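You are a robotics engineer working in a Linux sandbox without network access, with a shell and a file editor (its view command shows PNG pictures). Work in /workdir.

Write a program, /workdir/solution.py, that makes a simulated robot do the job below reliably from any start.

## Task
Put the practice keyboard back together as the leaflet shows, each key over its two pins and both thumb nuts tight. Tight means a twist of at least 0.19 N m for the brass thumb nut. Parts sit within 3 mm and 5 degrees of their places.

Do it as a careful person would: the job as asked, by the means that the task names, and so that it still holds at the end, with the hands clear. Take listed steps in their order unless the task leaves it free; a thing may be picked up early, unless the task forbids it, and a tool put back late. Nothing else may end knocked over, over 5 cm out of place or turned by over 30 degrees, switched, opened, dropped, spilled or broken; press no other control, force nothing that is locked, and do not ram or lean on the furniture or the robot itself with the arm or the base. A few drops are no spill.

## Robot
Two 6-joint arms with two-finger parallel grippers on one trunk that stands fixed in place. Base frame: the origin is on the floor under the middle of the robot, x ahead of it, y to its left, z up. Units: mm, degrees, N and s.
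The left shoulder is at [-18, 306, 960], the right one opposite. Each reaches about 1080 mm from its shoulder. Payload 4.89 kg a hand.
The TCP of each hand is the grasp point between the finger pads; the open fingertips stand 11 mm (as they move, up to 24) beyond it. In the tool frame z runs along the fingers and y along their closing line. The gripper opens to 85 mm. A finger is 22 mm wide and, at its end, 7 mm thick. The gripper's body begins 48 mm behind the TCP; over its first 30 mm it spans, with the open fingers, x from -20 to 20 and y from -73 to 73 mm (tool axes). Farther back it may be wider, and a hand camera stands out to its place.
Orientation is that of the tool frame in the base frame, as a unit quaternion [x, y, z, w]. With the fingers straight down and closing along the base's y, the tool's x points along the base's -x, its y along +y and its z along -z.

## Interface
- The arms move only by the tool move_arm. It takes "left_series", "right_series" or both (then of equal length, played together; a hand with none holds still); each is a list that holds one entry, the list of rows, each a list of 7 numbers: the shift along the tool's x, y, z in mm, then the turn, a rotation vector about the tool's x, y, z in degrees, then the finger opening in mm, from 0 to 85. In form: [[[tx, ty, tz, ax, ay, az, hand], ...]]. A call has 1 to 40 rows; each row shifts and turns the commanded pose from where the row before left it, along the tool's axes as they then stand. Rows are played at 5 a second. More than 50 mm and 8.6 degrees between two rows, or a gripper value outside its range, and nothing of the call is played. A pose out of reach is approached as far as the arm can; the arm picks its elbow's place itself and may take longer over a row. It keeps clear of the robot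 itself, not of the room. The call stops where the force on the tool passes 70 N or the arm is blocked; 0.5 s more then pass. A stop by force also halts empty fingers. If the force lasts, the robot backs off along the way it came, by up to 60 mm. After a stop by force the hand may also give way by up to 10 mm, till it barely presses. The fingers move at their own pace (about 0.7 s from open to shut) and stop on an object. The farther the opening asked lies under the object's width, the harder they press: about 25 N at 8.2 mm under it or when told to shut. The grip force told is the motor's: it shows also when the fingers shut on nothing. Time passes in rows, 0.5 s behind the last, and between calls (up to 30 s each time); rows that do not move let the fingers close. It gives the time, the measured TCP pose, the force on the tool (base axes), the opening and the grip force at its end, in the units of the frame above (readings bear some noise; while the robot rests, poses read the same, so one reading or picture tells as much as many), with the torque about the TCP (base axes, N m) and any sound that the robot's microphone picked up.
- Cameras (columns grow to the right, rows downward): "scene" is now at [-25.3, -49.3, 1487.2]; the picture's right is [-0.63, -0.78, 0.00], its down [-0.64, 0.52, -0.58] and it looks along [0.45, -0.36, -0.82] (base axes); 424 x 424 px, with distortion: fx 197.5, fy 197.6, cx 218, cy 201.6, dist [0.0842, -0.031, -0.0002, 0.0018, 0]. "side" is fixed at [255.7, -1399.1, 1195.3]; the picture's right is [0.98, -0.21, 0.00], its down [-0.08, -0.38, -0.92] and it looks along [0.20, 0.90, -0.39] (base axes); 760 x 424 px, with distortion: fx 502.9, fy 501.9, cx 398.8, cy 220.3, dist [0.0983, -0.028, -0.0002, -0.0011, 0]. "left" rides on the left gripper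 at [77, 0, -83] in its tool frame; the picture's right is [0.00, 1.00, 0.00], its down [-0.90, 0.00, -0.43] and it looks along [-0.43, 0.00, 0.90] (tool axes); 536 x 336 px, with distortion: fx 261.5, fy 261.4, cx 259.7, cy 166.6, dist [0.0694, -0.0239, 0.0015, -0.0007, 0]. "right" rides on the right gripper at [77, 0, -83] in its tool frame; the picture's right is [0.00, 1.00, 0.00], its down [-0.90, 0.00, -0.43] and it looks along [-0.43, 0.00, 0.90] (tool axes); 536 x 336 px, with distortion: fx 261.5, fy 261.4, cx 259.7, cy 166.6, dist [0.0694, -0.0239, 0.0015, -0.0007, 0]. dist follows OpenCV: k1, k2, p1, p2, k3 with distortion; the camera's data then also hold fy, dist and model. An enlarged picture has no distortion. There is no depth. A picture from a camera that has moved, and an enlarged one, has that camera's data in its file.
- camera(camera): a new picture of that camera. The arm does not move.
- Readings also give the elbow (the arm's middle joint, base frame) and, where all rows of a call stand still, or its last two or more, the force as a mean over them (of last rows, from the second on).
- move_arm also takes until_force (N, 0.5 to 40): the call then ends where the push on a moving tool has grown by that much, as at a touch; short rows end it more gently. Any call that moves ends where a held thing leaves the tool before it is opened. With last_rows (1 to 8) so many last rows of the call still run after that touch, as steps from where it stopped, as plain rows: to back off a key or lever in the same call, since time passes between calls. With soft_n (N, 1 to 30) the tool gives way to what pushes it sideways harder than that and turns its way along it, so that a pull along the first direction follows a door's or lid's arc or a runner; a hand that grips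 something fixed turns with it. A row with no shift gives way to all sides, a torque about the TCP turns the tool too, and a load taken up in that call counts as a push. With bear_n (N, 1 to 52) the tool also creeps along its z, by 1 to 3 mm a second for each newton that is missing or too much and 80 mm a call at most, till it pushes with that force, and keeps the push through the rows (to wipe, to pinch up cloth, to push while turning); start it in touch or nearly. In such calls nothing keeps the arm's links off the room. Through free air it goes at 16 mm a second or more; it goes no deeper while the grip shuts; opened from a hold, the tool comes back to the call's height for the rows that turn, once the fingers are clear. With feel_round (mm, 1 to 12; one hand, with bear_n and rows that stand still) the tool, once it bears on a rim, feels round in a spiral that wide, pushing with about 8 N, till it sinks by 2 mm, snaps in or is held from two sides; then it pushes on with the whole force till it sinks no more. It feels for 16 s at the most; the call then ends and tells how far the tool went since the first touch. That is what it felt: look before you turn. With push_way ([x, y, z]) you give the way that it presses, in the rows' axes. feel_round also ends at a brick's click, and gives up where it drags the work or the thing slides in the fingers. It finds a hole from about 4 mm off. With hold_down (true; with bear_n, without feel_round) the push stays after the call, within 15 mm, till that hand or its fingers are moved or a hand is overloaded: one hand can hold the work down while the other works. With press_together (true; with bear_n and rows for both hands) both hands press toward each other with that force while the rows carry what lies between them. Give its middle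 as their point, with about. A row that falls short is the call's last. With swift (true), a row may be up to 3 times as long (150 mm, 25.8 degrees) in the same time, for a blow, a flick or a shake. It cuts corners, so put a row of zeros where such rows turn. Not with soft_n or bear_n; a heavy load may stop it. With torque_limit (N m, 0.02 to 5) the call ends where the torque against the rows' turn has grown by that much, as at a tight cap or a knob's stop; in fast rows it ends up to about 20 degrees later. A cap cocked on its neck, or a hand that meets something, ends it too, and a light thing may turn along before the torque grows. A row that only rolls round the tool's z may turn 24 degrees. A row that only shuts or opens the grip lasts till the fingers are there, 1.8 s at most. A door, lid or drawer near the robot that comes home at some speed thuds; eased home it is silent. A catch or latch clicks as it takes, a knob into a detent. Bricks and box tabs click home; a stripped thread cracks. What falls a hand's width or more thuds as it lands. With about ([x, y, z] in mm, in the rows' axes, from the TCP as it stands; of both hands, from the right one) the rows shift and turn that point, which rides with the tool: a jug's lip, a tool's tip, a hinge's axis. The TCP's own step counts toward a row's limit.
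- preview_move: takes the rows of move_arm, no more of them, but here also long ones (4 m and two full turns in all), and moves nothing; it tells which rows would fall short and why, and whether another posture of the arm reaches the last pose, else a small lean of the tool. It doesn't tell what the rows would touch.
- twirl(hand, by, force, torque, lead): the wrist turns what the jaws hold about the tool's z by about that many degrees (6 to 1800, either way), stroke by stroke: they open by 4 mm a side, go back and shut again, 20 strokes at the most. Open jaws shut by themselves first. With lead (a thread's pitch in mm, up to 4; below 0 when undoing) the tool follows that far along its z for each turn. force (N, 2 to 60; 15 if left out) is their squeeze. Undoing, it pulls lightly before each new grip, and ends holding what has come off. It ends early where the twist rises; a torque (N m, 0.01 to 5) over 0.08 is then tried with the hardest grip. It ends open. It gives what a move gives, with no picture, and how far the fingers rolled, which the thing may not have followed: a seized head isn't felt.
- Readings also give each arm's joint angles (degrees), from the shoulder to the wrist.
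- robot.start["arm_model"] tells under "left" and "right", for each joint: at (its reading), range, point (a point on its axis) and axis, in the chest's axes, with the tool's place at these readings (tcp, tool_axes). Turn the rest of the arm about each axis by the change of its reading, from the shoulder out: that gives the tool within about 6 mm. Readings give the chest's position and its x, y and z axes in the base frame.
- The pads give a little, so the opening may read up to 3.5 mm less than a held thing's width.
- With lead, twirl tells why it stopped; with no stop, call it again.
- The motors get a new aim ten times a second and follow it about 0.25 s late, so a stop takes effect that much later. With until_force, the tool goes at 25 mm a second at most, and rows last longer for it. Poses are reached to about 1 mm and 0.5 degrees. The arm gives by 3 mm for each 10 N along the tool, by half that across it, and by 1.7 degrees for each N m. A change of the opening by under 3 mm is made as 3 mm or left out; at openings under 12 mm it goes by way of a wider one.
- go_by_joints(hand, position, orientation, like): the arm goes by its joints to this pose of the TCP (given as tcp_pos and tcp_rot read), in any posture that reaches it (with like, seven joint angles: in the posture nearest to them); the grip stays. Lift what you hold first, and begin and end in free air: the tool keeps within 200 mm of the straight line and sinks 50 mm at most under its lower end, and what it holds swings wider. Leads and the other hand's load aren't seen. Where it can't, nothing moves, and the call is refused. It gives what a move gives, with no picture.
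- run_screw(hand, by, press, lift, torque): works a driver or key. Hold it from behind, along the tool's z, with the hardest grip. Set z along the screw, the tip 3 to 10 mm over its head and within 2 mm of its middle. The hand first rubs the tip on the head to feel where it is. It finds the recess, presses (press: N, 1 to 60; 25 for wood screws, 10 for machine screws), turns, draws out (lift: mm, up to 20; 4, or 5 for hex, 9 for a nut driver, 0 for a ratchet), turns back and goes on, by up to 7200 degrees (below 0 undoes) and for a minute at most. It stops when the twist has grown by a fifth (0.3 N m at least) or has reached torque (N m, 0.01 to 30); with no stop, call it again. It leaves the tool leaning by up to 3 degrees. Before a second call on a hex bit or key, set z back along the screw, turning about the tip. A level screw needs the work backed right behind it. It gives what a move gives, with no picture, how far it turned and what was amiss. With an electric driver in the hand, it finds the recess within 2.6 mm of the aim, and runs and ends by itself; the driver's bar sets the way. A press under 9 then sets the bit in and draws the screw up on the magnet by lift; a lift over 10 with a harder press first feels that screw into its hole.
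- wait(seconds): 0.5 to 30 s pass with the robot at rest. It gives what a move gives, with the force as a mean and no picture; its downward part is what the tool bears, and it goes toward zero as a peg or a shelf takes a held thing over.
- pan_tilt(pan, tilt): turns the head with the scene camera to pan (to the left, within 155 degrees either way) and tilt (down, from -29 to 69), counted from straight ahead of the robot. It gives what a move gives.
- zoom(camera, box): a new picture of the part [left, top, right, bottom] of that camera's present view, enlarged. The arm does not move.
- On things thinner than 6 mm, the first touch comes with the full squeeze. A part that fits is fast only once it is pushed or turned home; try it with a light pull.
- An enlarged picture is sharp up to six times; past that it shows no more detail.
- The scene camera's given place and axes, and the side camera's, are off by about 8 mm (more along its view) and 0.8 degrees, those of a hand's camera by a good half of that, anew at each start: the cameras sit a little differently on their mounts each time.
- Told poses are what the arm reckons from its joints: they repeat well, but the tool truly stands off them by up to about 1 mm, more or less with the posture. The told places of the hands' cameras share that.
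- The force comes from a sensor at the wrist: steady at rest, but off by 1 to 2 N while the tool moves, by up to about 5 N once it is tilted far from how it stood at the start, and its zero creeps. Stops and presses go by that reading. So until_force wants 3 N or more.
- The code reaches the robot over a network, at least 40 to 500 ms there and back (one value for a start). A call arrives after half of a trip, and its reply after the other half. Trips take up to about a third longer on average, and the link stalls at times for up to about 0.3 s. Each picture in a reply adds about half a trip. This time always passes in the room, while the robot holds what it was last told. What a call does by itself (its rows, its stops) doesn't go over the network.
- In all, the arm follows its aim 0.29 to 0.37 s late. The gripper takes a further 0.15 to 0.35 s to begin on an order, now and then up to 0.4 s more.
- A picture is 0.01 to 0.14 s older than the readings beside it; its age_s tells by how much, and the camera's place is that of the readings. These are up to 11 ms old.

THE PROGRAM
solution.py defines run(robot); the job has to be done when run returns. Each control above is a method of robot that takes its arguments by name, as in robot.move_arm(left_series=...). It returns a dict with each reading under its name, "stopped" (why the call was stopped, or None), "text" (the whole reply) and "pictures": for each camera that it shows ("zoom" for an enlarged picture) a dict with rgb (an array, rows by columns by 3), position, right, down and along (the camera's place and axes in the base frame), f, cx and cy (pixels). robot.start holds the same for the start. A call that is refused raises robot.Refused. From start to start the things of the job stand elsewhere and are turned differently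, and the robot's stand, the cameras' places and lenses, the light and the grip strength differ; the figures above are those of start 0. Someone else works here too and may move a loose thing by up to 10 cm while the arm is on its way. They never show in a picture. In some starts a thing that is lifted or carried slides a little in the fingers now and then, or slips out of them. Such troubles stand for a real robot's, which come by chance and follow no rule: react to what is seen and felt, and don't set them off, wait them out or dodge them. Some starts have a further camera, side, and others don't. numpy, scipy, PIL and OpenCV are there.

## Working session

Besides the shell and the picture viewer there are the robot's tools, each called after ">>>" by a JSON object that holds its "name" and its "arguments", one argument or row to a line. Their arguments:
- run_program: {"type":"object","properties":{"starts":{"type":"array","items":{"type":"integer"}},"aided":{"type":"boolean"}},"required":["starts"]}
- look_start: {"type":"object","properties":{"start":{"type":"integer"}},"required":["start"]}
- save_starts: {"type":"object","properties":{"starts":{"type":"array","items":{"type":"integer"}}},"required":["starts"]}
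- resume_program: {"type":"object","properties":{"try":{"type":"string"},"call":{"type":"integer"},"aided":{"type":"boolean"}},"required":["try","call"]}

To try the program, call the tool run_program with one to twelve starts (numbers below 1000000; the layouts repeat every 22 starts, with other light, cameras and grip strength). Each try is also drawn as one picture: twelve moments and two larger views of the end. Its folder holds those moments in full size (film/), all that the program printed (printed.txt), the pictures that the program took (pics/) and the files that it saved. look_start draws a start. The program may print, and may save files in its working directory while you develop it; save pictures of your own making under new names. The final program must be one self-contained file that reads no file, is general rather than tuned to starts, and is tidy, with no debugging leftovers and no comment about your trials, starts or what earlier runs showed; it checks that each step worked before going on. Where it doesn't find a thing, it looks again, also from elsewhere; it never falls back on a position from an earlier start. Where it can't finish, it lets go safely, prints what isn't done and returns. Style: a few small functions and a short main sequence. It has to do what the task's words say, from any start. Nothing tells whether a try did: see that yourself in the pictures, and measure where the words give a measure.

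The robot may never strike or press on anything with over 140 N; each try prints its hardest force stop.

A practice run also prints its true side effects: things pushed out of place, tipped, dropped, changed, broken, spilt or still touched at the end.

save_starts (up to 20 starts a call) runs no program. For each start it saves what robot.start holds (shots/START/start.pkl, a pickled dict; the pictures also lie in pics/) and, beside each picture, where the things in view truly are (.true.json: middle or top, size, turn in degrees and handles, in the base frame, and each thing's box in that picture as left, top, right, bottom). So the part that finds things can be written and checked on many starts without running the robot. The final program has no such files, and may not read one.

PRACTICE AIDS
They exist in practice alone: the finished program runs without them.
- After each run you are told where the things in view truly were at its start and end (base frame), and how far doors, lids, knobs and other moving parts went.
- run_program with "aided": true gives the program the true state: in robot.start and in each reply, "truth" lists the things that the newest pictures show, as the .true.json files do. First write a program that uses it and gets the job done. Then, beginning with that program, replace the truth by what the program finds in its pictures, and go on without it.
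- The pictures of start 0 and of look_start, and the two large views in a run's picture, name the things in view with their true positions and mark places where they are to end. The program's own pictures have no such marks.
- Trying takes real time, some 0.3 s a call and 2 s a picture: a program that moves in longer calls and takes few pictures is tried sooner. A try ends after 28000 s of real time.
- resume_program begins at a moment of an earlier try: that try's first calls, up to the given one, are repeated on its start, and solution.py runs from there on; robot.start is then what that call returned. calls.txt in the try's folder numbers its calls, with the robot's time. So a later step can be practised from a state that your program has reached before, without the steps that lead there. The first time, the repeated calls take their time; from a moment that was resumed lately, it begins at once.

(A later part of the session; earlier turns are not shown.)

```bash
cd /workdir && sed -n 520,1000p solution.py
```

```text
    return moves[0]


def fine_step(places, weights, pixel, motion, slack, gone):
    """The least-squares move onto the nearest edges, and the share of samples that then lie on one."""
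    move = np.zeros(6)
    for blur in (1.0, 0.7, 0.5, 0.35, 0.25, 0.25):
        width = np.maximum(blur, 0.6 * pixel)
        share = weights * np.exp(-0.5 * ((places - (motion @ move)[:, None]) / width[:, None]) ** 2)
        share /= share.sum(1, keepdims=True) + 0.15
        trust = share / (0.5 + pixel[:, None]) ** 2 * 4
        move = np.linalg.solve(motion.T * trust.sum(1) @ motion + np.diag(slack ** -2.0),
                               motion.T @ (trust * places).sum(1) - gone * slack ** -2.0)
    miss = (places - (motion @ move)[:, None]) / np.maximum(0.5, 0.8 * pixel)[:, None]
    return move, (weights * np.exp(-0.5 * miss ** 2)).max(1).sum() / (len(miss) + 5)


def fit(thing, views, slack, others=(), searches=1):
    """Moves a copy of the thing onto its edges in the views, by about the slack (mm and degrees, in
    its own axes). Gives the share of its edges that were found, and the copy."""
    slack, centre = np.array(slack, float), shift(*thing.shape.middle)
    fitted, support = Thing(thing.shape, thing.pose), 0.0
    for coarse in [True] * searches + [False] * 2:
        reach = min(20.0, 2.2 * slack[:3].max()) if coarse else 2.5
        found = [p for p in (edge_profiles(fitted, view, others, reach) for view in views) if p]
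        if not found:
            return 0.0, fitted
        contrast, step, pixel, motion = (np.concatenate(column) for column in zip(*found))
        places, weights = edge_peaks(contrast, step)
        if coarse:
            move = coarse_step(places, weights, pixel, motion, slack)
        else:
            gone = to_six(inv(thing.pose @ centre) @ fitted.pose @ centre)
            move, support = fine_step(places, weights, pixel, motion, slack, gone)
        fitted.pose = fitted.pose @ centre @ from_six(move) @ inv(centre)
    return support, fitted


def best(scored):
    return max(scored, key=lambda pair: pair[0], default=(0.0, None))


def solve_mount(mount, frame, views):
    """Corrects a camera's mount in place so that its views agree on the frame's pose.
    Gives that pose and how many of the views agree."""
    fits = [best(fit(Thing(FRAME, frame @ shift(x, y)), [view], (9, 9, 6, 1, 1, 2), searches=2)
                 for x in (-14, 0, 14) for y in (-14, 0, 14)) for view in views]
    pixels = [(view, view.project(seen.corners)) for view, (support, seen) in zip(views, fits) if support > 0.55]
    level = shift(*frame[:3, 3]) @ turn(z=heading(frame[:3, 0]))

    def misses(x):
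        mount[:] = from_six(x[:6])
        points = apply(level @ from_six(x[6:]), FRAME.corners)
        rows = [(view.project(points) - seen).ravel() * 300 / view.f for view, seen in pixels]
        return np.concatenate([x[:3] / 5, x[3:6] / 0.5, x[9:11] / 0.5] + rows)

    solution = least_squares(misses, np.zeros(12), loss='soft_l1', f_scale=0.5).x
    return level @ from_six(solution[6:]), (misses(solution)[8:].reshape(-1, 48).std(1) < 0.8).sum()


# ---------------------------------------------------------------- finding things

HUES = {'red': 0, 'orange': 32, 'yellow': 56, 'green': 130, 'teal': 180, 'blue': 228, 'purple': 290}
ROLLS = (0, 90, -90, 180)
LIFTS = (0, 22, 48, 68)  # a part may lie on the mat, on another part, on the keys or on the rail
CLEAR, FAIR, FAINT = 0.85, 0.65, 0.45  # scores of a match


def has_colour(rgb, colour):
    """Tells the kit's colours in a picture that is balanced on the mat."""
    red, yellow = (np.log((rgb[..., k] + 5) / (rgb[..., k + 1] + 5)) for k in (0, 1))
    light = rgb.max(-1)
    return {'white': (light > 130) & (abs(red) < 0.11) & (abs(yellow) < 0.2),
            'black': (light < 60) & (abs(red) < 0.2) & (yellow > -0.12) | (light < 25),
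            'brown': (red > 0.22) & (red < 1.0) & (red > yellow - 0.03),
            'green': (red < -0.3) & (yellow > 0.15),
            'brass': (yellow > 0.7) & (yellow > 3 * red) & (light > 50),
            'red': (red > 0.7) & (yellow < 0.35)}[colour]


def colour_votes(views, grid, colour):
    """For each point of the grid, the share of the views in which it has that colour."""
    votes, count = np.zeros((2, *grid.shape[:2]), np.float32)
    for view in views:
        shown = view.shows(grid.reshape(-1, 3)).reshape(votes.shape)
        rgb = view.colours(view.project(grid))
        lit = rgb[shown & (rgb.min(2) > 40) & (rgb.max(2) < 220)]
        if len(lit) > 1000:
            mat = lit[blueness(lit) > min(0.01, np.percentile(blueness(lit), 90) - 0.05)]
            balanced = rgb / np.percentile(mat, 60, axis=0) * (100, 125, 150)
            balanced[rgb.min(2) > 215] = 255
            votes += shown & has_colour(balanced, colour)
            count += shown
    return votes / np.maximum(count, 1)


def patches(votes, grid, width, length, apart=0.7):
    """Level poses of the rectangles of that size that the votes fill best."""
    step = norm(grid[0, 1] - grid[0, 0])
    x, y = np.meshgrid(*[np.arange(-int(length * 0.65 / step) - 4, int(length * 0.65 / step) + 5) * step] * 2)
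    yaws, scores = np.arange(0, 180, 4.0), []
    for c, s in zip(np.cos(np.radians(yaws)), np.sin(np.radians(yaws))):
        out = np.maximum(abs(c * x + s * y) - width / 2, abs(c * y - s * x) - length / 2)
        inside, rim = out < 0, (out > 2) & (out < 10)
        scores.append(cv2.filter2D(votes, -1, inside / inside.sum() - 0.7 * rim / rim.sum()))
    fill, yaws = np.max(scores, 0), yaws[np.argmax(scores, 0)] + heading(grid[0, 1] - grid[0, 0])
    while fill.max() > 0.12:
        at = np.unravel_index(fill.argmax(), fill.shape)
        pose = shift(*grid[at]) @ turn(z=yaws[at])
        yield pose
        fill[(abs(apply(inv(pose), grid)[..., :2]) < (width / 2 + 5, length * apart)).all(2)] = 0


def marks_match(thing, views, others):
    """From about -1 to 1: whether the holes and dots that should be in sight are there, and not the far side's."""
    total, count = 0.0, 0.5
    for view, (point, beside, face, colour) in itertools.product(views, thing.shape.marks):
        pair = np.array([point, beside], float)
        facing = unit(apply(inv(thing.pose), view.pose[:3, 3]) - point)[2] * face
        if facing > 0.25 and in_sight(thing, pair, view, others).all():
            spot, plain = view.colours(view.project(apply(thing.pose, pair))) + 10
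            r, g, b = spot / plain
            tint = np.array([r - (g + b) / 2, 0.866 * (g - b)])
            if colour in HUES:
                off = (heading(tint) - HUES[colour] + 180) % 360 - 180
                match = 2 * np.exp(-(off / 22) ** 2) * min(1.0, norm(tint) / 0.1) - 1
            else:
                match = np.clip((0.8 - g) * 5, -1, 1) * min(1.0, plain.max() / 80)
            if colour == 'no hole':
                total -= max(0.0, match) * facing
            else:
                total, count = total + match * facing, count + facing
    return total / count


def nearest_views(views, point):
    return sorted((view for view in views if view.shows(point[None])), key=lambda v: norm(v.pose[:3, 3] - point))[:4]


def rated(guess, views, slack, others):
    """A fit with a score by its edges and marks, of about 1 for a clear match."""
    support, thing = fit(guess, views, slack, others, searches=2)
    return support + 0.3 * marks_match(thing, views, others) - 0.04 * (thing.pose[2, 2] < 0.5), thing


def perch(patch, length, others):
    """How far a long part on that patch of ground is lifted and tilted by the things under it."""
    points = np.array([(0, y, z) for y in np.linspace(-0.4, 0.4, 41) * length for z in range(0, 80, 2)])
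    solid = np.min([other.distance(apply(patch, points)) for other in others], 0) < 0
    _, y, z = points[solid | (points[:, 2] == 0)].T
    return min((((z - np.tan(np.radians(tilt)) * y).max(), tilt) for tilt in sorted(range(-42, 43, 3), key=abs)),
               key=lambda rest: rest[0])


def readings(patch, shapes, rolls, views, mat, others):
    """Each of the shapes fitted to a patch in each way that it may lie: on the pins' tips or between them,
    or, with a lower score, on something that it hides."""
    found, views = [], nearest_views(views, patch[:3, 3])
    afloat = patch[2, 3] - mat[2, 3] - shapes[0].size[2] / 2
    beyond = (abs(apply(inv(mat), patch[:3, 3])[:2]) - MAT.size[:2] / 2).max()
    patch = at_height(patch, mat[2, 3] - np.interp(beyond, (-5, 15), (0, MAT.size[2] - 2)))
    rests = {perch(patch, shapes[0].size[1], [other for other in others if other.shape is not but]) for but in (None, PINS)}
    unseen = {(afloat, 0)} if afloat > max(rests)[0] + 12 else set()
    for shape, roll, yaw, (lift, tilt) in itertools.product(shapes, rolls, (0, 180), rests | unseen):
        slack = np.array([7, 9, 7, 7, 10, 3] if lift else
                         [7, 9, 4, 3, 10, 2.5] if beyond > -20 else [6, 8, 1.5, 0.5, 1.5, 2.5])
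        if not (yaw and shape in (STRIP, RAIL, NUT) or roll == 180 and shape in (RAIL, NUT)):
            middle = patch @ shift(z=lift + shape.size[0 if roll % 180 else 2] / 2) @ turn(x=tilt)
            guess = Thing(shape, middle @ turn(z=yaw) @ turn(y=roll) @ shift(*-shape.middle))
            score, thing = rated(guess, views, slack[[2, 1, 0, 5, 4, 3]] if roll % 180 else slack, others)
            found.append((score - 0.2 * ((lift, tilt) in unseen), thing))
    return found


def discover(shapes, views, mat, known, leaflet, least):
    """Finds as many of the wanted parts as the views show, apart from the known things: first the clear,
    upright ones, then those that lie otherwise or on top of something, and last faint ones, down to the least score."""
    found = []
    for colour, length in sorted({(shape.colour, shape.size[1]) for shape in shapes}, reverse=True):
        alike = [shape for shape in shapes if (shape.colour, shape.size[1]) == (colour, length)]
        width, _, height = alike[0].size
        grids = {lift: ground_grid(mat @ shift(0, 65, lift + height / 2 - 2), 500, 280, 2.5) for lift in LIFTS}
        votes_at = functools.cache(lambda lift: colour_votes(views, grids[lift], colour))
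        scored = {lift: [] for lift in LIFTS}
        for lift, rolls, enough, apart in ((0, ROLLS[:1], CLEAR, 0.7), (0, ROLLS, FAIR, 0.7), (0, ROLLS, FAIR, 0.25),
                                           *((lift, ROLLS, FAIR, 0.5) for lift in LIFTS[1:]),
                                           *((lift, ROLLS, FAINT, 0.5 if lift else 0.25) for lift in LIFTS)):
            if not alike or enough < least:
                continue
            grid, votes = grids[lift], votes_at(lift)
            for thing in known + found:
                votes[votes > 0] *= thing.distance(grid[votes > 0]) > 4
            spots = (spot for spot in patches(votes, grid, width, length, apart) if leaflet.distance(spot[None, :3, 3]) > 12)
            scored[lift] += [pair for patch in itertools.islice(spots, len(alike) + 3)
                             for pair in readings(patch, list(dict.fromkeys(alike)), rolls, views, mat, known + found)]
            for score, thing in sorted(scored[lift], key=lambda pair: -pair[0]):
                if score > enough and thing.shape in alike and not any(map(thing.overlaps, known + found + [leaflet])):
                    found.append(thing)
                    alike.remove(thing.shape)
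    return found


def spot_leaflet(views, mat):
    """Finds the leaflet, which leans behind the mat, by its foot and its sides."""
    return best(fit(Thing(LEAFLET, mat @ shift(u, v) @ LEANING), views, (9, 9, 4, 1, 1, 2), searches=3)
                for u in range(-160, 161, 20) for v in (0, 20))


def spot_frame(views, mat):
    """Finds the key frame by the wider of its red felts."""
    grid = ground_grid(mat @ shift(z=29), 500, 260, 2.5)
    spots = itertools.islice(patches(colour_votes(views, grid, 'red'), grid, 58, 188), 1)
    return best(fit(Thing(FRAME, at_height(patch, mat[2, 3] + 3) @ turn(z=yaw) @ shift(y=37)),
                    nearest_views(views, patch[:3, 3]), (8, 8, 6, 1, 1, 2), searches=2)
                for patch in spots for yaw in (90, -90))


# ---------------------------------------------------------------- planning

BACK_OFF = 130.0
Pick = namedtuple('Pick', 'arm part grip play')  # the play is how much wider than the part the fingers open


class Bench:
    """The arms, the poses of the mat and the key frame, and the parts. Seated ones are given in the frame's axes.
    `attempts` counts how often a part has been taken toward the next seat."""

    def __init__(self, robot):
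        self.robot, self.arms = robot, [Arm(robot, 'right'), Arm(robot, 'left')]
        self.mat = self.frame = self.leaflet = None
        self.loose, self.seated, self.built, self.attempts = [], [], FRAME, 0
        self.survey_columns = itertools.cycle((5, 6, 7, 8))

    def add_seated(self, part):
        self.seated.append(part)
        self.built, self.attempts = joined([Thing(FRAME, shift())] + self.seated), 0

    def next_seat(self):
        return self.frame @ STEPS[min(len(self.seated), len(STEPS) - 1)][1]

    def missing(self):
        found = Counter(part.shape for part in self.seated + self.loose)
        return list((Counter(step[0] for step in STEPS) - found).elements())

    def lift_bars(self):
        for arm in self.arms:
            arm.barred.clear()

    def other(self, arm):
        return self.arms[arm is self.arms[0]]

    def seeing(self):
        return [arm for arm in self.arms if arm.calibrated]

    def furniture(self):
        """The mat, the table with what stands at its back, and the leaflet that leans behind the mat."""
        return [Thing(MAT, self.mat), Thing(TABLE, self.mat), self.leaflet or Thing(BACKDROP, self.mat @ LEANING)]

    def keyboard(self):
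        return [Thing(self.built, self.frame), Thing(PINS, self.frame)]

    def things(self, but=None):
        return [thing for thing in self.keyboard() + self.loose if thing is not but]


@functools.cache
def hand_shape(opening):
    return Shape('hand', None, hand_boxes(opening), spacing=8)


def has_room(arm, pose, opening, obstacles, margin):
    """Whether the arm reaches the pose with its hand and wrist clear of the obstacles."""
    if not arm.reaches(pose):
        return False
    hand, wrist = Thing(hand_shape(round(opening)), pose), arm.posture(pose)[3]
    return all(thing.distance(wrist).min() > 68 and (thing.distance(pose[None, :3, 3]) > 220 or hand.gap(thing) > margin)
               for thing in obstacles)


def comes_down(arm, pose, opening, obstacles, margin):
    """Whether the hand can come down to the pose, clear of the obstacles and of the robot itself."""
    return arm.reaches(shift(z=100) @ pose) and has_room(arm, pose, opening, obstacles, margin) and arm.has_way(pose)


def keeps_off(arm, pose, other):
    """Whether a hand and its wrist stay clear of the other arm's shoulder."""
    points = np.vstack([apply(pose, hand_shape(40).corners), arm.posture(pose)[3]])
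    return norm((points - other.base)[:, :2], axis=1).min() > 290


class Grip:
    """A way to hold a part: the tool's pose in the part's axes, the width between the fingers, and the part's
    pose in the tool's axes. Fingers that close askew swivel the part into line with them."""

    def __init__(self, spot, way, width, skew=0):
        tool = way @ shift(z=-tip_reach(width))
        self.pose, self.width, self.held = spot @ turn(z=skew) @ tool, width, inv(spot @ tool)
        self.span = (width + 22 * abs(np.sin(np.radians(skew)))) / np.cos(np.radians(skew))


def roll_of(pose):
    """How far round its length from its top the side lies that a part turns up."""
    return max(ROLLS, key=lambda roll: (pose @ turn(y=roll))[2, 2])


def top_grips(shape, pitches=(0,), roll=0, skews=(0,)):
    """Grips from above, with their costs: best is a deep, upright one near the middle, with an end in view."""
    depths = [depth for depth in (9, 7, 5.5) if depth < shape.size[2] - 2]
    for box in shape.boxes if shape in KEYS else shape.boxes[-1:]:
        box = np.r_[box[:4], 0, shape.size[2]] if roll else box
        width, height = (box[1::2] - box[::2])[[2, 0] if roll % 180 else [0, 2]]
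        places = [y for y in range(-100, 101, 10) if box[2] + 12 <= y <= box[3] - 8 or y == 0 == box[2] + box[3]]
        for y, depth, flip, pitch, skew in itertools.product(places, depths, (0, 180), pitches, skews):
            unseen = max(0.0, abs(shape.middle[1] + shape.size[1] / 2 * (1 if flip else -1) - y) - 76)
            cost = abs(y - shape.middle[1]) / 10 + unseen / 3 + (abs(pitch) + abs(skew)) / 5 - depth * 0.7 + (not flip)
            toe = 8 * np.sign(pitch) * bool(skew)
            lift = height / 2 - depth + (8 - abs(toe)) * abs(np.sin(np.radians(pitch)))
            spot = shift(box[:2].mean(), y, box[4:].mean()) @ turn(y=roll) @ shift(z=lift)
            grip = Grip(spot, turn(z=flip + 90) @ DOWN @ turn(y=pitch) @ shift(toe), width, skew)
            yield cost, grip


def end_grip(shape, end, flip):
    """A grip on one end (1 or -1) of a part, with the fingers in line with it."""
    box = max(shape.boxes, key=lambda box: (box[2:4] * end).max())
    spot = shift(box[:2].mean(), end * ((box[2:4] * end).max() - 20), box[4:].mean())
    return Grip(spot, turn(x=90 * end) @ turn(z=90 + flip), box[1] - box[0])


def cheapest_first(options):
    return [option[1:] for option in sorted(options, key=lambda option: option[0])]


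def twins(thing):
    """The poses in which a part fills the same room."""
    return [thing.pose @ turn(z=yaw) for yaw in TWINS.get(thing.shape, (0,))]


def way_in(arm, thing, grip, play, obstacles, margin):
    """The thing in a twin pose at which the hand can come down to the grip with that much play, if there is one."""
    for pose in sorted(twins(thing), key=lambda twin: abs(arm.posture(twin @ grip.pose)[2])):
        if comes_down(arm, pose @ grip.pose, grip.span + play, obstacles, margin):
            return Thing(thing.shape, pose)
    return None


def plan_transfer(bench, thing, seat):
    """A pick that suits a part both where it lies and at its seat, the tool's pose there, and how far
    over the seat the fingers have to let go."""
    around = bench.furniture() + bench.things(but=thing)
    pitches, drops = ((0,), (2.5,)) if thing.shape is NUT else ((0, -10, 10, -20, 20), (0.5, 1.5, 3.5, 5, 6.5))
    options = [(cost + drop * 0.4 + (14 - play) / 2 + norm(thing.middle - arm.base) / 200, arm, grip, play, drop)
               for cost, grip in top_grips(thing.shape, pitches) for arm in bench.seeing()
               for play in (14, 7) for drop in drops]
    at_part = functools.cache(lambda arm, grip, play: way_in(arm, thing, grip, play, around, 1.5))
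    at_seat = functools.cache(lambda arm, grip, drop: way_in(
        arm, Thing(thing.shape, bench.frame @ shift(z=drop) @ seat), grip, 4, around, 0.6))
    for arm, grip, play, drop in cheapest_first(options):
        if at_part(arm, grip, play) and at_seat(arm, grip, drop):
            return Pick(arm, at_part(arm, grip, play), grip, play), at_seat(arm, grip, drop).pose @ grip.pose, drop
    return None


def swivels_freely(bench, thing, grip, around):
    """Whether a part lies on the mat and stays clear of the rest while that grip turns it."""
    swivel = to_six(grip.held @ grip.pose)
    swept = [Thing(thing.shape, thing.pose @ grip.pose @ from_six(swivel * t) @ inv(grip.pose)) for t in (0.3, 0.6, 1)]
    on_mat = (abs(apply(inv(bench.mat), thing.middle)[:2]) < MAT.size[:2] / 2).all()
    return on_mat and all(part.gap(other) > 2 for part in swept for other in around[2:])


def plan_lift(bench, thing):
    """A pick for just lifting a part, however far off it lies."""
    around, pitches = bench.furniture() + bench.things(but=thing), (-45, -38, -30, -15, 0, 15, 30, 38, 45)
    for skews in ((0,), (-15, 15, -25, 25, -35, 35, -45, 45, -55, 55)):
        options = [(cost + abs(grip.pose[1, 3]) / 3 + (14 - play) / 2 + norm(thing.middle - arm.base) / 200, arm, grip, play)
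                   for cost, grip in top_grips(thing.shape, pitches, roll_of(thing.pose), skews)
                   for arm in bench.seeing() for play in (14, 7) if grip.span + play <= WIDE_OPEN]
        for arm, grip, play in cheapest_first(options):
            part = way_in(arm, thing, grip, play, around, 1.5)
            if part and (skews == (0,) or swivels_freely(bench, part, grip, around)):
                return Pick(arm, part, grip, play)
    return None


def plan_drag(bench, thing):
    """An arm, and the poses from and to which its shut fingertips draw a part that is too far off to grip."""
    arm, box = min(bench.seeing(), key=lambda arm: norm(thing.middle - arm.base)), thing.shape.boxes[-1]
    around = bench.furniture() + bench.things(but=thing)
    places = np.linspace(box[2] + 3, box[3] - 3, 15)[1:-1]
    spots = apply(thing.pose, [(box[:2].mean(), y, thing.shape.middle[2]) for y in places])
    outward = heading(thing.middle - arm.base)
    for spot, pitch, yaw, flip, way in cheapest_first(
            (norm(spot - arm.base) + pitch + abs(yaw) / 5 + abs(way) / 3 + 10 * (not flip), spot, pitch, yaw, flip, way)
            for spot in spots for pitch in (30, 38, 45, 50) for yaw in range(-30, 31, 10) for flip in (0, 180)
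            for way in (0, -30, 30)):
        start = (shift(*spot[:2], thing.corners[:, 2].max()) @ turn(z=outward + yaw) @ turn(y=-pitch) @ DOWN
                 @ shift(-11, 0, -tip_reach(0)) @ turn(z=flip))
        end = shift(*apply(turn(z=outward + way), (-60, 0, 0))) @ start
        if all(has_room(arm, pose, 0, around, 3) for pose in (start, end, shift(z=80) @ end)):
            return arm, start, end
    return None


def plan_put_down(bench, arm, roll, taken):
    """The held part as it would lie, rolled that far, on a free place of the mat within easy reach
    of this arm and of the one nearest to the next seat, and not back to front to that seat."""
    shape, around = arm.held.shape, bench.furniture() + bench.things() + taken
    spots = ground_grid(bench.mat, 420, 160, 20).reshape(-1, 3)
    spots = spots[np.min([thing.distance(spots) for thing in around[2:]], 0) > 20]
    seat = bench.next_seat()
    fitter = min(bench.seeing(), key=lambda other: norm(seat[:3, 3] - other.base))
    stretch = [abs(norm((spots - other.base)[:, :2], axis=1) - 600) for other in (arm, fitter)]
    costs = norm(spots - arm.aim[:3, 3], axis=1) + 8 * np.maximum(stretch[0], 210) + 3 * np.maximum(stretch[1], 120)
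    facing = heading((arm.aim @ arm.held.pose)[:3, 1]) - 90
    yaws = {yaw: abs(yaw) + 2 * max(angle(turn(z=facing + yaw)[:3, 1], seat[:3, 1]), 110) for yaw in range(-180, 180, 15)}
    for spot, yaw, room in cheapest_first((cost + yaws[yaw] - 20 * room, spot, yaw, room) for cost, spot in zip(costs, spots)
                                          for yaw in yaws for room in (30, 17, 6)):
        part = Thing(shape, shift(*spot) @ turn(z=facing + yaw) @ turn(y=-roll) @ shift(*-shape.middle))
        part.pose = shift(z=spot[2] - part.corners[:, 2].min()) @ part.pose
        if ((abs(apply(inv(bench.mat), part.corners)[:, :2]) < MAT.size[:2] / 2 - 5).all()
                and all(part.gap(other) > room for other in around[2:])
                and comes_down(arm, part.pose @ inv(arm.held.pose), arm.width + 10, around, 0.5)):
            return part
    raise Trouble(f'there is no free place for the {shape.name}')


def plan_turn_over(bench, arm, roll):
    """Where over the mat the other arm can take the held part by an end and roll it upright, for this arm to take
    it back from above: the part's pose before and after, and the two grips."""
    helper, shape, around = bench.other(arm), arm.held.shape, bench.furniture() + bench.things()
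    options = [(abs(norm(spot - helper.base) - 850) + abs(yaw) * 2 + height - slope * 3, spot + height * UP, yaw, slope)
               for spot in ground_grid(bench.mat, 360, 120, 60).reshape(-1, 3)
               for height in (130, 180) for yaw in (0, -20, 20) for slope in (30, 15, 0)]
    regrips = [grip for grip, in cheapest_first(top_grips(shape))[:12]]

    def serves(tool, other_hand):
        return arm.reaches(shift(*after[:3, 2] * 70) @ tool) and has_room(arm, tool, 50, around + [other_hand], 12)

    for (spot, yaw, slope), end, flip in itertools.product(cheapest_first(options), (1, -1), (0, 180)):
        hold = end_grip(shape, end, flip)
        after = (shift(*spot) @ turn(z=heading(helper.base - spot) - 90 * end + yaw) @ turn(x=slope * end)
                 @ shift(*-shape.middle))
        before = after @ shift(*hold.pose[:3, 3]) @ turn(y=-roll) @ shift(*-hold.pose[:3, 3])
        hands = [Thing(hand_shape(40), part @ hold.pose) for part in (before, after)]
        poses = [hand.pose @ shift(z=-back) for hand in hands for back in (0, BACK_OFF)]
        if (all(keeps_off(helper, pose, arm) and has_room(helper, pose, 40, around, 20) for pose in poses)
                and serves(before @ inv(arm.held.pose), hands[0])):
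            for regrip in regrips:
                if serves(after @ regrip.pose, hands[1]):
                    return before, after, hold, regrip
    raise Trouble(f'the {shape.name} cannot be turned upright')


# ---------------------------------------------------------------- looking round

def rise(arm, **options):
    """Straight up, till the hand and what it holds are over everything on the mat."""
    if arm.raised(arm.aim)[2, 3] > arm.aim[2, 3] + 1:
        arm.go(arm.raised(arm.aim), **options)


def cruise(arm, goal, opening=None):
    """Takes the hand to a pose, or as far down toward it as is clear of everything on the mat."""
    rise(arm)
    arm.go(*arm.way_to(goal), opening=opening, rest=2)
    off = to_six(inv(arm.aim) @ arm.pose)
    if norm(off[:3]) > 3:
        arm.aim = shift(*(arm.pose - arm.aim)[:3, 3]) @ arm.aim @ turn(*off[3:] / 2)


def park(arm):
    home = shift(330, arm.side * 640, 1100) @ turn(z=arm.side * 30) @ DOWN
    if norm((arm.aim - home)[:3, 3]) > 20:
        arm.go(at_height(arm.aim, max(arm.aim[2, 3], 1000)))
        cruise(arm, home)


def travel(bench, arm, goal, opening=None):
    park(bench.other(arm))
    cruise(arm, goal, opening)
```

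```bash
cd /workdir && sed -n 1000,1518p solution.py
```

```text
    cruise(arm, goal, opening)


def view_from(bench, arm, target, far, yaw, tilt=(0, 0, 0), aside=0.0, points=None):
    """Looks at the target from a pose as near to the wanted one as the arm and the room allow."""
    inward = np.cross(unit((target - arm.base) * (1, 1, 0)), UP)
    sight = shift(*-apply(CAMERA, (aside, -0.18 * far, far)))
    for lean, spin in cheapest_first((abs(lean) + abs(spin) / 5, lean, spin)
                                     for lean in range(-30, 50, 10) for spin in range(-175, 180, 25)):
        pose = shift(*target) @ turn(*inward * lean) @ turn(*tilt) @ turn(z=yaw + spin) @ DOWN @ sight
        if has_room(arm, pose, WIDE_OPEN, bench.furniture(), 40) and arm.has_way(pose):
            with suppress(OutOfReach):
                travel(bench, arm, pose, None if arm.held else WIDE_OPEN)
                return [arm.look(points)]
    return []


def arm_for(bench, point, arms):
    """The arm nearest to a point, with a preference for the one nearest to the mat."""
    main = min(arms, key=lambda arm: norm(bench.mat[:3, 3] - arm.base))
    return min(arms, key=lambda arm: norm(point - arm.base) - 200 * (arm is main))


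def arm_at_frame(bench):
    return min(bench.seeing(), key=lambda arm: norm((arm.pose - bench.frame)[:3, 3]) - 1000 * bool(arm.held))


def wide_views(bench, spots, arms, far=330):
    """Whole pictures of spots on the mat, first with one arm and then with the other."""
    spots = apply(bench.mat, [(u, v, 0) for u, v in spots])
    return [view for arm in arms for spot in spots if arm_for(bench, spot, arms) is arm
            for view in view_from(bench, arm, spot, far, heading(bench.mat[:3, 1]))]


def survey(bench, arms):
    """Pictures of the whole mat and its surroundings, each time from other places."""
    columns = next(bench.survey_columns)
    spots = [(u, v) for k, u in enumerate(np.linspace(420, -420, columns)) for v in (-130, 130)[::1 - 2 * (k % 2)]]
    return wide_views(bench, spots, arms, far=430 - 20 * columns)


def close_views(bench, arm, thing, base, lean=0):
    """Enlarged pictures of a thing from its two sides, with as much as fits in of the base that it lies on."""
    around = np.vstack([part.corners + offset for part in (thing, base) for offset in corners([(-15, 15, -15, 15, 0, 0)])])
    target, along = (2 * thing.middle + base.middle) / 3, unit(thing.pose[:3, 1] * (1, 1, 0))
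    return [view for tilt in np.outer((-24, 24), along) + np.cross(UP, along) * lean
            for view in view_from(bench, arm, target, 270, heading(target - arm.base), tilt, points=around)]


def calibrate(bench, arm):
    """Learns how the hand's camera sits on its mount, from six views of the key frame."""
    frame = Thing(FRAME, bench.frame)
    yaw, views = heading(frame.middle - arm.base), []
    for far in (290, 340):
        for spin, pitch, roll, aside in ((-75, 0, 0, 0), (0, -25, 0, -110), (0, 22, 0, 0),
                                         (0, 0, -20, 110), (0, 0, 20, -110), (75, 0, 0, 0)):
            tilt = apply(turn(z=yaw), (roll, pitch, 0))
            views += view_from(bench, arm, frame.middle, far, yaw + spin, tilt, aside, frame.corners)
        pose, agreeing = solve_mount(arm.mount, solve_mount(arm.mount, bench.frame, views)[0], views)
        if agreeing >= max(5, 0.7 * len(views)):
            bench.frame, arm.calibrated = pose, True
            return


def take_stock(bench, views, least=FAINT):
    """Forgets the loose parts that the views should show and don't, and searches them for missing ones."""
    for thing in list(bench.loose):
        near = [view for view in nearest_views(views, thing.middle) if view.shows(thing.corners).all()]
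        if near and fit(thing, near, (1, 1, 1, 0.3, 0.3, 0.3), bench.things(but=thing), searches=0)[0] < 0.4:
            bench.loose.remove(thing)
    bench.loose += discover(bench.missing(), views, bench.mat, bench.things(), bench.furniture()[2], least)


def search_near(bench, point):
    """Takes stock round a point, leaving faint matches out. Gives the pictures."""
    u, v, _ = apply(inv(bench.mat), point)
    views = wide_views(bench, [(u - 80, v - 40), (u, v + 40), (u + 80, v - 40)], bench.seeing(), far=300)
    take_stock(bench, views, FAIR)
    return views


def looked_at(view):
    """A level pose where a camera's axis meets the table, with its y away from the robot."""
    eye, gaze = view.pose[:3, 3], view.pose[:3, 2]
    point = eye + gaze * (MAT_HEIGHT - eye[2]) / gaze[2]
    return shift(*point) @ turn(z=heading(point) - 90)


def look_over(bench):
    """Finds the mat, the key frame, the leaflet and the parts, and calibrates the cameras of the arms that are near."""
    overview = [View(bench.robot.start['pictures']['scene'])]
    bench.mat = looked_at(overview[0])
    for far in (540, 600, 480):
        overview += wide_views(bench, [(330, 0), (0, 60), (-330, 0)], bench.arms, far)
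        bench.mat = spot_mat(overview, looked_at(overview[0]))
        views = survey(bench, bench.arms)
        overview += views
        for arm in bench.arms[::-1]:
            frame = spot_frame(views, bench.mat)[1]
            if frame and any(view.mount is arm.mount for view in views):
                bench.frame = bench.frame if bench.seeing() else frame.pose
                calibrate(bench, arm)
        views = [view for view in views if any(view.mount is arm.mount for arm in bench.seeing())]
        support, mat = best(fit(Thing(MAT, bench.mat @ shift(u, v)), views, (12, 12, 0.5, 0.05, 0.05, 1), searches=4)
                            for u in range(-75, 76, 25) for v in (0, -25, 25))
        if support > 0.5:
            bench.mat = shift(*mat.pose[:3, 3]) @ turn(z=heading(mat.pose[:3, 0]))
            support, leaflet = spot_leaflet(views, bench.mat)
            bench.leaflet = leaflet if support > 0.5 else None
            return take_stock(bench, views)
    raise Trouble('the mat with the key frame was not found')


def choose(bench, shape):
    """Of the loose parts of a shape: one that lies on the key frame, or else the easiest to take."""
    def ease(part):
        room = [part.gap(other) for other in bench.things(but=part)]
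        return room[0] < 20 and part.middle[2] > bench.frame[2, 3] + 18 or room[0] < 0, part.pose[2, 2] * 50 + min(25, *room)
    return max((part for part in bench.loose if part.shape is shape), key=ease, default=None)


def inspect(bench, thing):
    """A close look at a loose part. Gives a score and what is really there, which may be another white key."""
    views = close_views(bench, arm_for(bench, thing.middle, bench.seeing()), thing, thing)
    others, patch = bench.things(but=thing), shift(*thing.middle) @ turn(z=heading(thing.pose[:3, 1]) - 90)
    nudges = [patch @ shift(x) @ turn(z=yaw) @ inv(patch) for x in (0, -9, 9) for yaw in (0, -5, 5, -10, 10)]
    scored = [rated(Thing(thing.shape, nudge @ thing.pose), views, (3, 3, 3, 2, 4, 2), others) for nudge in nudges]
    shapes = KEYS[len(bench.seated) - 1:] if thing.shape in KEYS else [thing.shape]
    scored += readings(patch, shapes, ROLLS, views, bench.mat, others)
    scored = [(score, seen) for score, seen in scored if not any(map(seen.overlaps, others[2:]))]
    return best(scored)


def locate(bench, shape):
    """Finds a loose part of that shape. Where one is missing, it is sought nearby and then everywhere."""
    last_seen = bench.frame[:3, 3]
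    for _ in range(4):
        if shape in bench.missing():
            views = search_near(bench, last_seen)
            if shape in bench.missing():
                take_stock(bench, views + survey(bench, bench.seeing()))
        thing = choose(bench, shape)
        if not thing:
            break
        (score, seen), last_seen = inspect(bench, thing), thing.middle
        bench.loose.remove(thing)
        if score > 0.55:
            bench.loose = [Thing(shape, part.pose) if part.shape is seen.shape else part for part in bench.loose] + [seen]
            if seen.shape is shape:
                return seen
    raise Trouble(f'the {shape.name} was not found')


def see_frame(bench, views, hiding=()):
    """Follows the key frame, which slides easily, by its own edges and those of the parts on it."""
    others = bench.things()[1:] + list(hiding)

    def fit_at(x):
        return fit(Thing(bench.built, bench.frame @ shift(x)), views, (3, 3, 0.7, 0.15, 0.15, 1), others)

    support, seen = fit_at(0)
    if support < 0.47 or support < 0.62 and any(fit_at(x)[0] > support + 0.05 for x in (-24, -14, 14, 24)):
        raise Trouble('the keyboard is not where it was')
    bench.frame = seen.pose


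def seek_frame(bench):
    """Finds the key frame again, from far enough to see all of it even if it has been moved."""
    level = shift(*bench.frame[:2, 3], bench.mat[2, 3] + 3) @ turn(z=heading(bench.frame[:3, 0]))
    (u, v, _), arm = apply(inv(bench.mat), level[:3, 3]), arm_at_frame(bench)
    views, scored = wide_views(bench, [(u - 50, v - 30), (u + 50, v - 30)], [arm]), []
    hiding = [Thing(arm.held.shape, view.tool @ arm.held.pose) for view in views if arm.held]
    near, far = range(-12, 13, 12), range(-108, 109, 18)
    for steps, yaws, enough in ((near, (0,), 0.57), (far, (0,), 0.52), (far, (-12, 12, -24, 24), 0.42)):
        scored += [fit(Thing(bench.built, level @ shift(x, y) @ turn(z=yaw)), views, (8, 8, 1, 0.15, 0.15, 4), hiding, 2)
                   for x in steps for y in steps for yaw in yaws]
        support, seen = best(scored)
        if support > enough:
            bench.frame = seen.pose
            return


def overhang(thing, view):
    """From 0 to 1: how much the colour just inside a white key's near end differs from that a little farther in."""
    if thing.shape.colour != 'white':
        return 0.0
    ends = [(box[:2].mean(), y, box[5]) for box in thing.shape.boxes for y in box[2:4]
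            if abs(y - thing.shape.middle[1]) == thing.shape.size[1] / 2]
    end = np.array(min(ends, key=lambda point: norm(apply(thing.pose, point) - view.pose[:3, 3])))
    pair = apply(thing.pose, end - np.sign(end[1]) * np.array([(0, 1, 0), (0, 5, 0)]))
    outer, inner = view.colours(view.project(pair)) + 30
    return np.interp(abs(np.log(outer / inner)).max(), (0.1, 0.3), (0, 1))


def see_held(arm, view):
    """Finds how the part lies in the fingers, where it may have slid or swung."""
    gripped, tips = Thing(arm.held.shape, arm.pose @ arm.held.pose), arm.pose @ shift(z=tip_reach(arm.width) - 4)

    def doubt(seen):
        risen = (apply(seen.pose @ inv(gripped.pose), tips[:3, 3]) - tips[:3, 3])[2]
        moved = abs(seen.corners - gripped.corners).max()
        return 0.15 * overhang(seen, view) + 0.04 * np.log1p(moved) + 0.05 * max(0.0, risen - 1)

    scored = [fit(gripped, [view], (0.7, 0.3, 0.1, 0.2, 0.3, 0.5))]
    swings, slack = (0, -4, 4, -9, 9, -15, 15), (0.7, 3, 1.5, 2, 0.3, 0.5)
    if gripped.shape is NUT:  # too small for one picture to tell its height and tilt
        swings, slack = (0,), (0.7, 3, 0.05, 0.1, 0.1, 0.1)
    for swing, slide in itertools.product(swings, (0, -8, 8, -16, 16)):
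        guess = Thing(gripped.shape, tips @ turn(y=swing) @ inv(tips) @ gripped.pose @ shift(y=slide))
        scored.append(fit(guess, [view], slack))
    score, thing = best((support - doubt(seen), seen) for support, seen in scored)
    if score < 0.3:
        raise Trouble(f'the {thing.shape.name} does not show clearly in the fingers')
    return thing


# ---------------------------------------------------------------- handling parts

def settle(arm, goal):
    """Corrects the aim for what the arm stands off it, on the way to a goal nearby."""
    return arm.aim @ inv(arm.pose) @ goal


def feel_to(arm, *poses, force=5, step=2):
    """Moves gently until the hand is there or touches something."""
    stopped = arm.move(poses, step=step, until_force=force)
    if stopped and 'force' not in stopped:
        raise Trouble(f'the {arm.name} arm was {stopped}')


def close_on(arm, goal, grip, shape):
    """Brings the open fingers round a part and shuts them."""
    feel_to(arm, settle(arm, goal), step=3)
    if norm((arm.pose - goal)[:3, 3]) > 3.5:
        arm.barred.append(goal)
        raise Trouble(f'the fingers met something on their way to the {shape.name}')
    arm.go(arm.aim, opening=0)
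    if abs(arm.width - grip.width) > 3.5:
        raise Trouble(f'the fingers missed the {shape.name}')
    arm.held = Thing(shape, grip.held)


def let_go(arm, play):
    arm.held = None
    arm.move([arm.aim], opening=arm.width + play, rest=2)


def pick(bench, thing, plan):
    arm, part, grip, play = plan
    travel(bench, arm, part.pose @ grip.pose, grip.span + play)
    arm.go(shift(z=45) @ part.pose @ grip.pose, rest=2)
    view = arm.look()
    support, seen = fit(part, [view], (1.5, 1.5, 0.7, 0.3, 0.3, 0.7), bench.things(but=thing))
    if support < 0.4:
        raise Trouble(f'the {thing.shape.name} is no longer where it was')
    arm.go(shift(z=25) @ seen.pose @ grip.pose, rest=1)
    close_on(arm, seen.pose @ grip.pose, grip, thing.shape)
    bench.loose.remove(thing)
    rise(arm, step=20)


def put_down(bench, arm, roll):
    """Lays the held part on a free place of the mat. Where it touches down too early, it tries another place."""
    taken = []
    for _ in range(3):
        part = plan_put_down(bench, arm, roll, taken)
        goal = part.pose @ inv(arm.held.pose)
        travel(bench, arm, goal)
        feel_to(arm, settle(arm, goal), force=4, step=4)
        if arm.pose[2, 3] < goal[2, 3] + 8:
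            break
        taken.append(part)
    let_go(arm, 10)
    bench.loose.append(part)
    rise(arm, step=20)


def turn_over(bench, arm, roll):
    """The other hand takes the held part by an end, rolls it upright and hands it back."""
    helper, shape = bench.other(arm), arm.held.shape
    before, after, hold, regrip = plan_turn_over(bench, arm, roll)
    travel(bench, arm, before @ inv(arm.held.pose))
    arm.go(before @ inv(arm.held.pose), rest=2)
    taking = see_held(arm, arm.look()).pose @ hold.pose
    cruise(helper, taking @ shift(z=-BACK_OFF), hold.width + 18)
    helper.go(taking @ shift(z=-BACK_OFF), taking @ shift(z=-30), step=25, rest=2)
    close_on(helper, taking, hold, shape)
    let_go(arm, 16)
    arm.go(shift(*after[:3, 2] * 70) @ arm.aim, step=20)
    helper.go(*helper.route(helper.aim, after @ hold.pose), rest=2)
    taking = helper.pose @ hold.held @ regrip.pose
    arm.go(*arm.route(arm.aim, taking @ shift(z=-70)), taking @ shift(z=-25), opening=regrip.width + 18, rest=2)
    close_on(arm, taking, regrip, shape)
    let_go(helper, 16)
    helper.go(helper.aim @ shift(z=-BACK_OFF), step=25)


def drag(bench, thing, arm, start, end):
    travel(bench, arm, end, 0)
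    arm.go(shift(z=30) @ end, shift(z=12) @ start, step=20, rest=2)
    feel_to(arm, settle(arm, shift(z=-4) @ start), force=3, step=1)
    arm.go(end @ inv(start) @ arm.aim, step=4, bear_n=4, push_way=(-arm.aim[2, :3]).tolist())
    rise(arm, step=20)
    bench.loose.remove(thing)
    search_near(bench, thing.middle)


def lay_ready(bench, thing):
    """Lays a part that is too far off, hemmed in or not upright where it can be taken to its seat.
    If it can't be lifted, a part that is in the way is moved instead, or else it is drawn nearer."""
    neighbours = sorted((other for other in bench.loose if other is not thing and other.gap(thing) < 20), key=thing.gap)
    for part in [thing] + neighbours:
        plan = plan_lift(bench, part)
        if plan:
            arm, roll = plan.arm, roll_of(part.pose)
            pick(bench, part, plan)
            if roll and part.shape in (NUT, RAIL):
                return put_down(bench, arm, roll * 0.55)
            if roll:
                turn_over(bench, arm, roll)
            return put_down(bench, arm, 0)
    plan = plan_drag(bench, thing)
    if not plan:
        bench.lift_bars()
        raise Trouble(f'the fingers cannot get at the {thing.shape.name}')
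    return drag(bench, thing, *plan)


def recover(bench):
    """After a mishap: takes the hands clear, finds the key frame again, lays down what a hand still holds,
    and looks at what lies where it happened."""
    place = min((arm.pose[:3, 3] for arm in bench.arms), key=lambda point: point[2])
    for arm in sorted(bench.arms, key=lambda arm: (arm.held is not None, -arm.pose[2, 2])):
        other = bench.other(arm)
        arm.move([arm.aim], rest=3)
        if arm.opening == 0 and (arm.width < 4 or other.held or not arm.held):
            let_go(arm, 8)
        if not arm.held and norm((arm.pose - other.pose)[:3, 3]) < 200:
            arm.go(arm.aim @ shift(z=-BACK_OFF), step=15)
        rise(arm, step=10)
    seek_frame(bench)
    for arm in bench.arms:
        if arm.held:
            put_down(bench, arm, roll_of(arm.pose @ arm.held.pose))
    search_near(bench, place)


def persist(bench, step, *details):
    """Repeats a step until it is done, recovering from mishaps. Tells whether it got done."""
    troubled = False
    bench.lift_bars()
    for _ in range(14):
        try:
            if troubled:
                recover(bench)
            troubled = False
            if step(bench, *details):
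                return True
        except (Trouble, bench.robot.Refused) as trouble:
            print(f'Mishap: {trouble}.')
            troubled = True
    return False


# ---------------------------------------------------------------- assembling

def line_up(bench, arm, over):
    """Steers the held part to a pose over the frame, until a picture of both shows it there."""
    allowed = np.array((0.35, 0.35, 1.5) if arm.held.shape is NUT else (0.6, 0.8, 2.0))
    for attempt in range(8):
        view = arm.look()
        part = see_held(arm, view)
        see_frame(bench, [view], [part])
        goal = min(twins(Thing(part.shape, bench.frame @ over)), key=lambda twin: angle(twin[:3, 0], part.pose[:3, 0]))
        miss = apply(inv(goal), part.corners) - part.shape.corners
        if (abs(miss) < allowed * max(1.0, attempt / 2.5)).all():
            return
        square = (np.ptp(miss, axis=0) < allowed * 1.2).all()
        step = shift(*goal[:3, :3] @ -(miss.min(0) + miss.max(0)) / 2) if square else goal @ inv(part.pose)
        arm.go(step @ arm.aim, step=12, rest=2)
    raise Trouble(f'the {arm.held.shape.name} could not be lined up')


def lower_on(bench, arm, seat, way, drop):
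    """Lowers the held part over its pins. Where it meets something, it goes back up and tries a little aside."""
    height = way[0][2] + 4
    for x, y in ((0, 0), (0, 0), (0.5, 0), (-0.5, 0), (0, 0.7), (0, -0.7)):
        line_up(bench, arm, shift(x, y, height) @ seat)
        over, low_enough = arm.aim, arm.pose[2, 3] - height + max(drop + 1.5, min(7.5, way[0][2] / 2))
        feel_to(arm, *(shift(*bench.frame[:3, :3] @ (point - height * UP)) @ over for point in way + [drop * UP]))
        if arm.pose[2, 3] > low_enough and arm.held.shape is NUT:
            arm.move([arm.aim], rest=2, bear_n=4, feel_round=4)
        if arm.pose[2, 3] < low_enough:
            return
        arm.go(shift(z=3) @ over, step=8, rest=2)
    raise Trouble(f'the {arm.held.shape.name} does not go over its pins')


def is_bare(pose, views):
    """Whether the white keys show all along where a black key's cap should hide them.
    A bare slot is as dark as the key, and a part of the cap may glint."""
    view = max(views, key=lambda view: abs(unit(apply(inv(pose), view.pose[:3, 3]))[0]))
    spots = [[(x, y, z) for y in range(-24, 37, 12)] for x, z in ((-3.2, 31), (3.2, 31), (-13, 20), (13, 20))]
    light = view.colours(view.project(apply(pose, spots + [[(x, -42, 20) for x in (-9, -7, -5, 5, 7, 9)]]))).mean(2)
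    return (light[:2].max(0) > 0.7 * light[2:].max(0)).all()


def is_seated(bench, shape, seat):
    """Looks, each time from another angle, whether a part lies on its seat, and if so counts it to the keyboard."""
    lean = (-12, 0, 12)[bench.attempts % 3]
    views = close_views(bench, arm_at_frame(bench), Thing(shape, bench.frame @ seat), Thing(FRAME, bench.frame), lean)
    see_frame(bench, views)
    support, seen = best(fit(Thing(shape, bench.frame @ shift(z=z) @ seat), views, (1, 1, 3, 2, 1, 0.5), bench.keyboard(), 2)
                         for z in (0, 6))
    off = inv(bench.frame @ seat) @ seen.pose
    miss = apply(off, shape.corners) - shape.corners
    if (support < 0.5 or norm(miss[:, :2].mean(0)) > 3 or abs(miss[:, 2]).max() > 5
            or shape is BLACK and is_bare(bench.frame @ seat, views)):
        return False
    bench.add_seated(Thing(shape, seat @ from_six(to_six(off) * (1, 1, 0, 0, 0, 1))))
    return True


def carry_to_seat(bench, thing, seat, way, plan, goal, drop):
    pick(bench, thing, plan)
    bench.attempts += 1
    travel(bench, plan.arm, goal)
    lower_on(bench, plan.arm, seat, way, drop)
    let_go(plan.arm, 4)
    rise(plan.arm, step=20)


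def assemble(bench, shape, seat, way):
    """Does the next thing that a step of the leaflet needs. Tells whether its part is seated."""
    if bench.attempts and is_seated(bench, shape, seat):
        middle = apply(bench.frame @ seat, shape.middle)
        bench.loose = [part for part in bench.loose if part.shape is not shape or norm((part.middle - middle)[:2]) > 15]
        return True
    thing = locate(bench, shape)
    plan = not roll_of(thing.pose) and plan_transfer(bench, thing, seat)
    if plan:
        carry_to_seat(bench, thing, seat, way, *plan)
    else:
        lay_ready(bench, thing)
    return False


def surround(bench, nut):
    """Brings the open fingers of an arm round a nut on its stud. Gives that arm."""
    thing, grip = Thing(NUT, bench.frame @ nut.pose), cheapest_first(top_grips(NUT))[0][0]
    arm = arm_for(bench, thing.middle, bench.seeing())
    part = way_in(arm, thing, grip, 14, bench.furniture(), 1.5)
    if not part:
        bench.lift_bars()
        raise Trouble('the fingers cannot get at the thumb nut')
    travel(bench, arm, part.pose @ grip.pose, grip.width + 14)
    arm.go(shift(z=15) @ part.pose @ grip.pose, step=10, rest=2)
    view, on_frame = arm.look(), inv(bench.frame) @ part.pose
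    see_frame(bench, [view])
    support, seen = fit(Thing(NUT, bench.frame @ on_frame), [view], (0.3, 0.3, 0.7, 0.05, 0.05, 0.05))
    if support < 0.35:
        raise Trouble('the thumb nut does not show on its stud')
    feel_to(arm, settle(arm, seen.pose @ grip.pose), step=3)
    return arm


def greatest_twist(arm):
    """Turns a nut on in small steps till it resists firmly, or, once the pads have slid over a corner, till it is
    just tight. Gives the greatest twist that it took."""
    arm.go(arm.aim @ turn(z=-40))
    zero = np.mean([arm.robot.wait(seconds=0.5)[arm.name + '_moment'][2] for _ in range(4)])
    arm.go(arm.aim, opening=0)
    twists, greatest = [0.0], 0.0
    for enough in [FIRM] * 26 + [TIGHT] * 26:
        arm.go(arm.aim @ turn(z=2))
        twists.append(arm.reply[arm.name + '_moment'][2] - zero)
        twist = max(np.mean(twists[-2:]), twists[-1] - 0.03)
        greatest = max(greatest, twist)
        if twist > enough:
            break
    let_go(arm, 12)
    return greatest


def tighten(bench, nut):
    """Gives a nut a round of strokes and counts its turns. Tells whether it has run down its thread and is tight."""
    arm, per_degree = surround(bench, nut), THREAD_PITCH / 360
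    stopped = arm.twirl(by=min(800, round((nut.pose[2, 3] - THREAD_END) / per_degree) + 100), lead=THREAD_PITCH, torque=FIRM)
    height = nut.pose[2, 3] - abs(arm.reply['fingers rolled']) * per_degree
    nut.pose = at_height(nut.pose, max(height, THREAD_END))
    if height > THREAD_END + 1.5 * ('torque' in (stopped or '')):
        return False
    twist = greatest_twist(surround(bench, nut))
    print(f'A thumb nut took a twist of {twist:.2f} N m.')
    return twist > TIGHT


def withdraw(bench):
    """Lays down what a hand still holds and takes both hands clear of the work."""
    if any(arm.opening == 0 for arm in bench.arms):
        with suppress(Trouble, bench.robot.Refused):
            recover(bench)
    for arm in bench.arms:
        with suppress(Trouble, bench.robot.Refused):
            park(arm)


def run(robot):
    bench, nuts = Bench(robot), [Thing(NUT, start) for start in THREAD_STARTS]
    try:
        look_over(bench)
        if all(persist(bench, assemble, *step) for step in STEPS):
            nuts = [nut for nut in nuts if not persist(bench, tighten, nut)]
    except (Trouble, robot.Refused) as trouble:
        print(f'Stopped: {trouble}.')
    withdraw(bench)
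    left = [f'seating the {shape.name}' for shape, _, _ in STEPS[len(bench.seated):]]
    left += ['tightening a thumb nut'] * len(nuts)
    print(f'Not done: {", ".join(left)}.' if left else 'The keyboard is together and both thumb nuts are tight.')
```

```bash
cd /workdir && cp solution.py bak/solution_043.py
```

```text
(no output)
```

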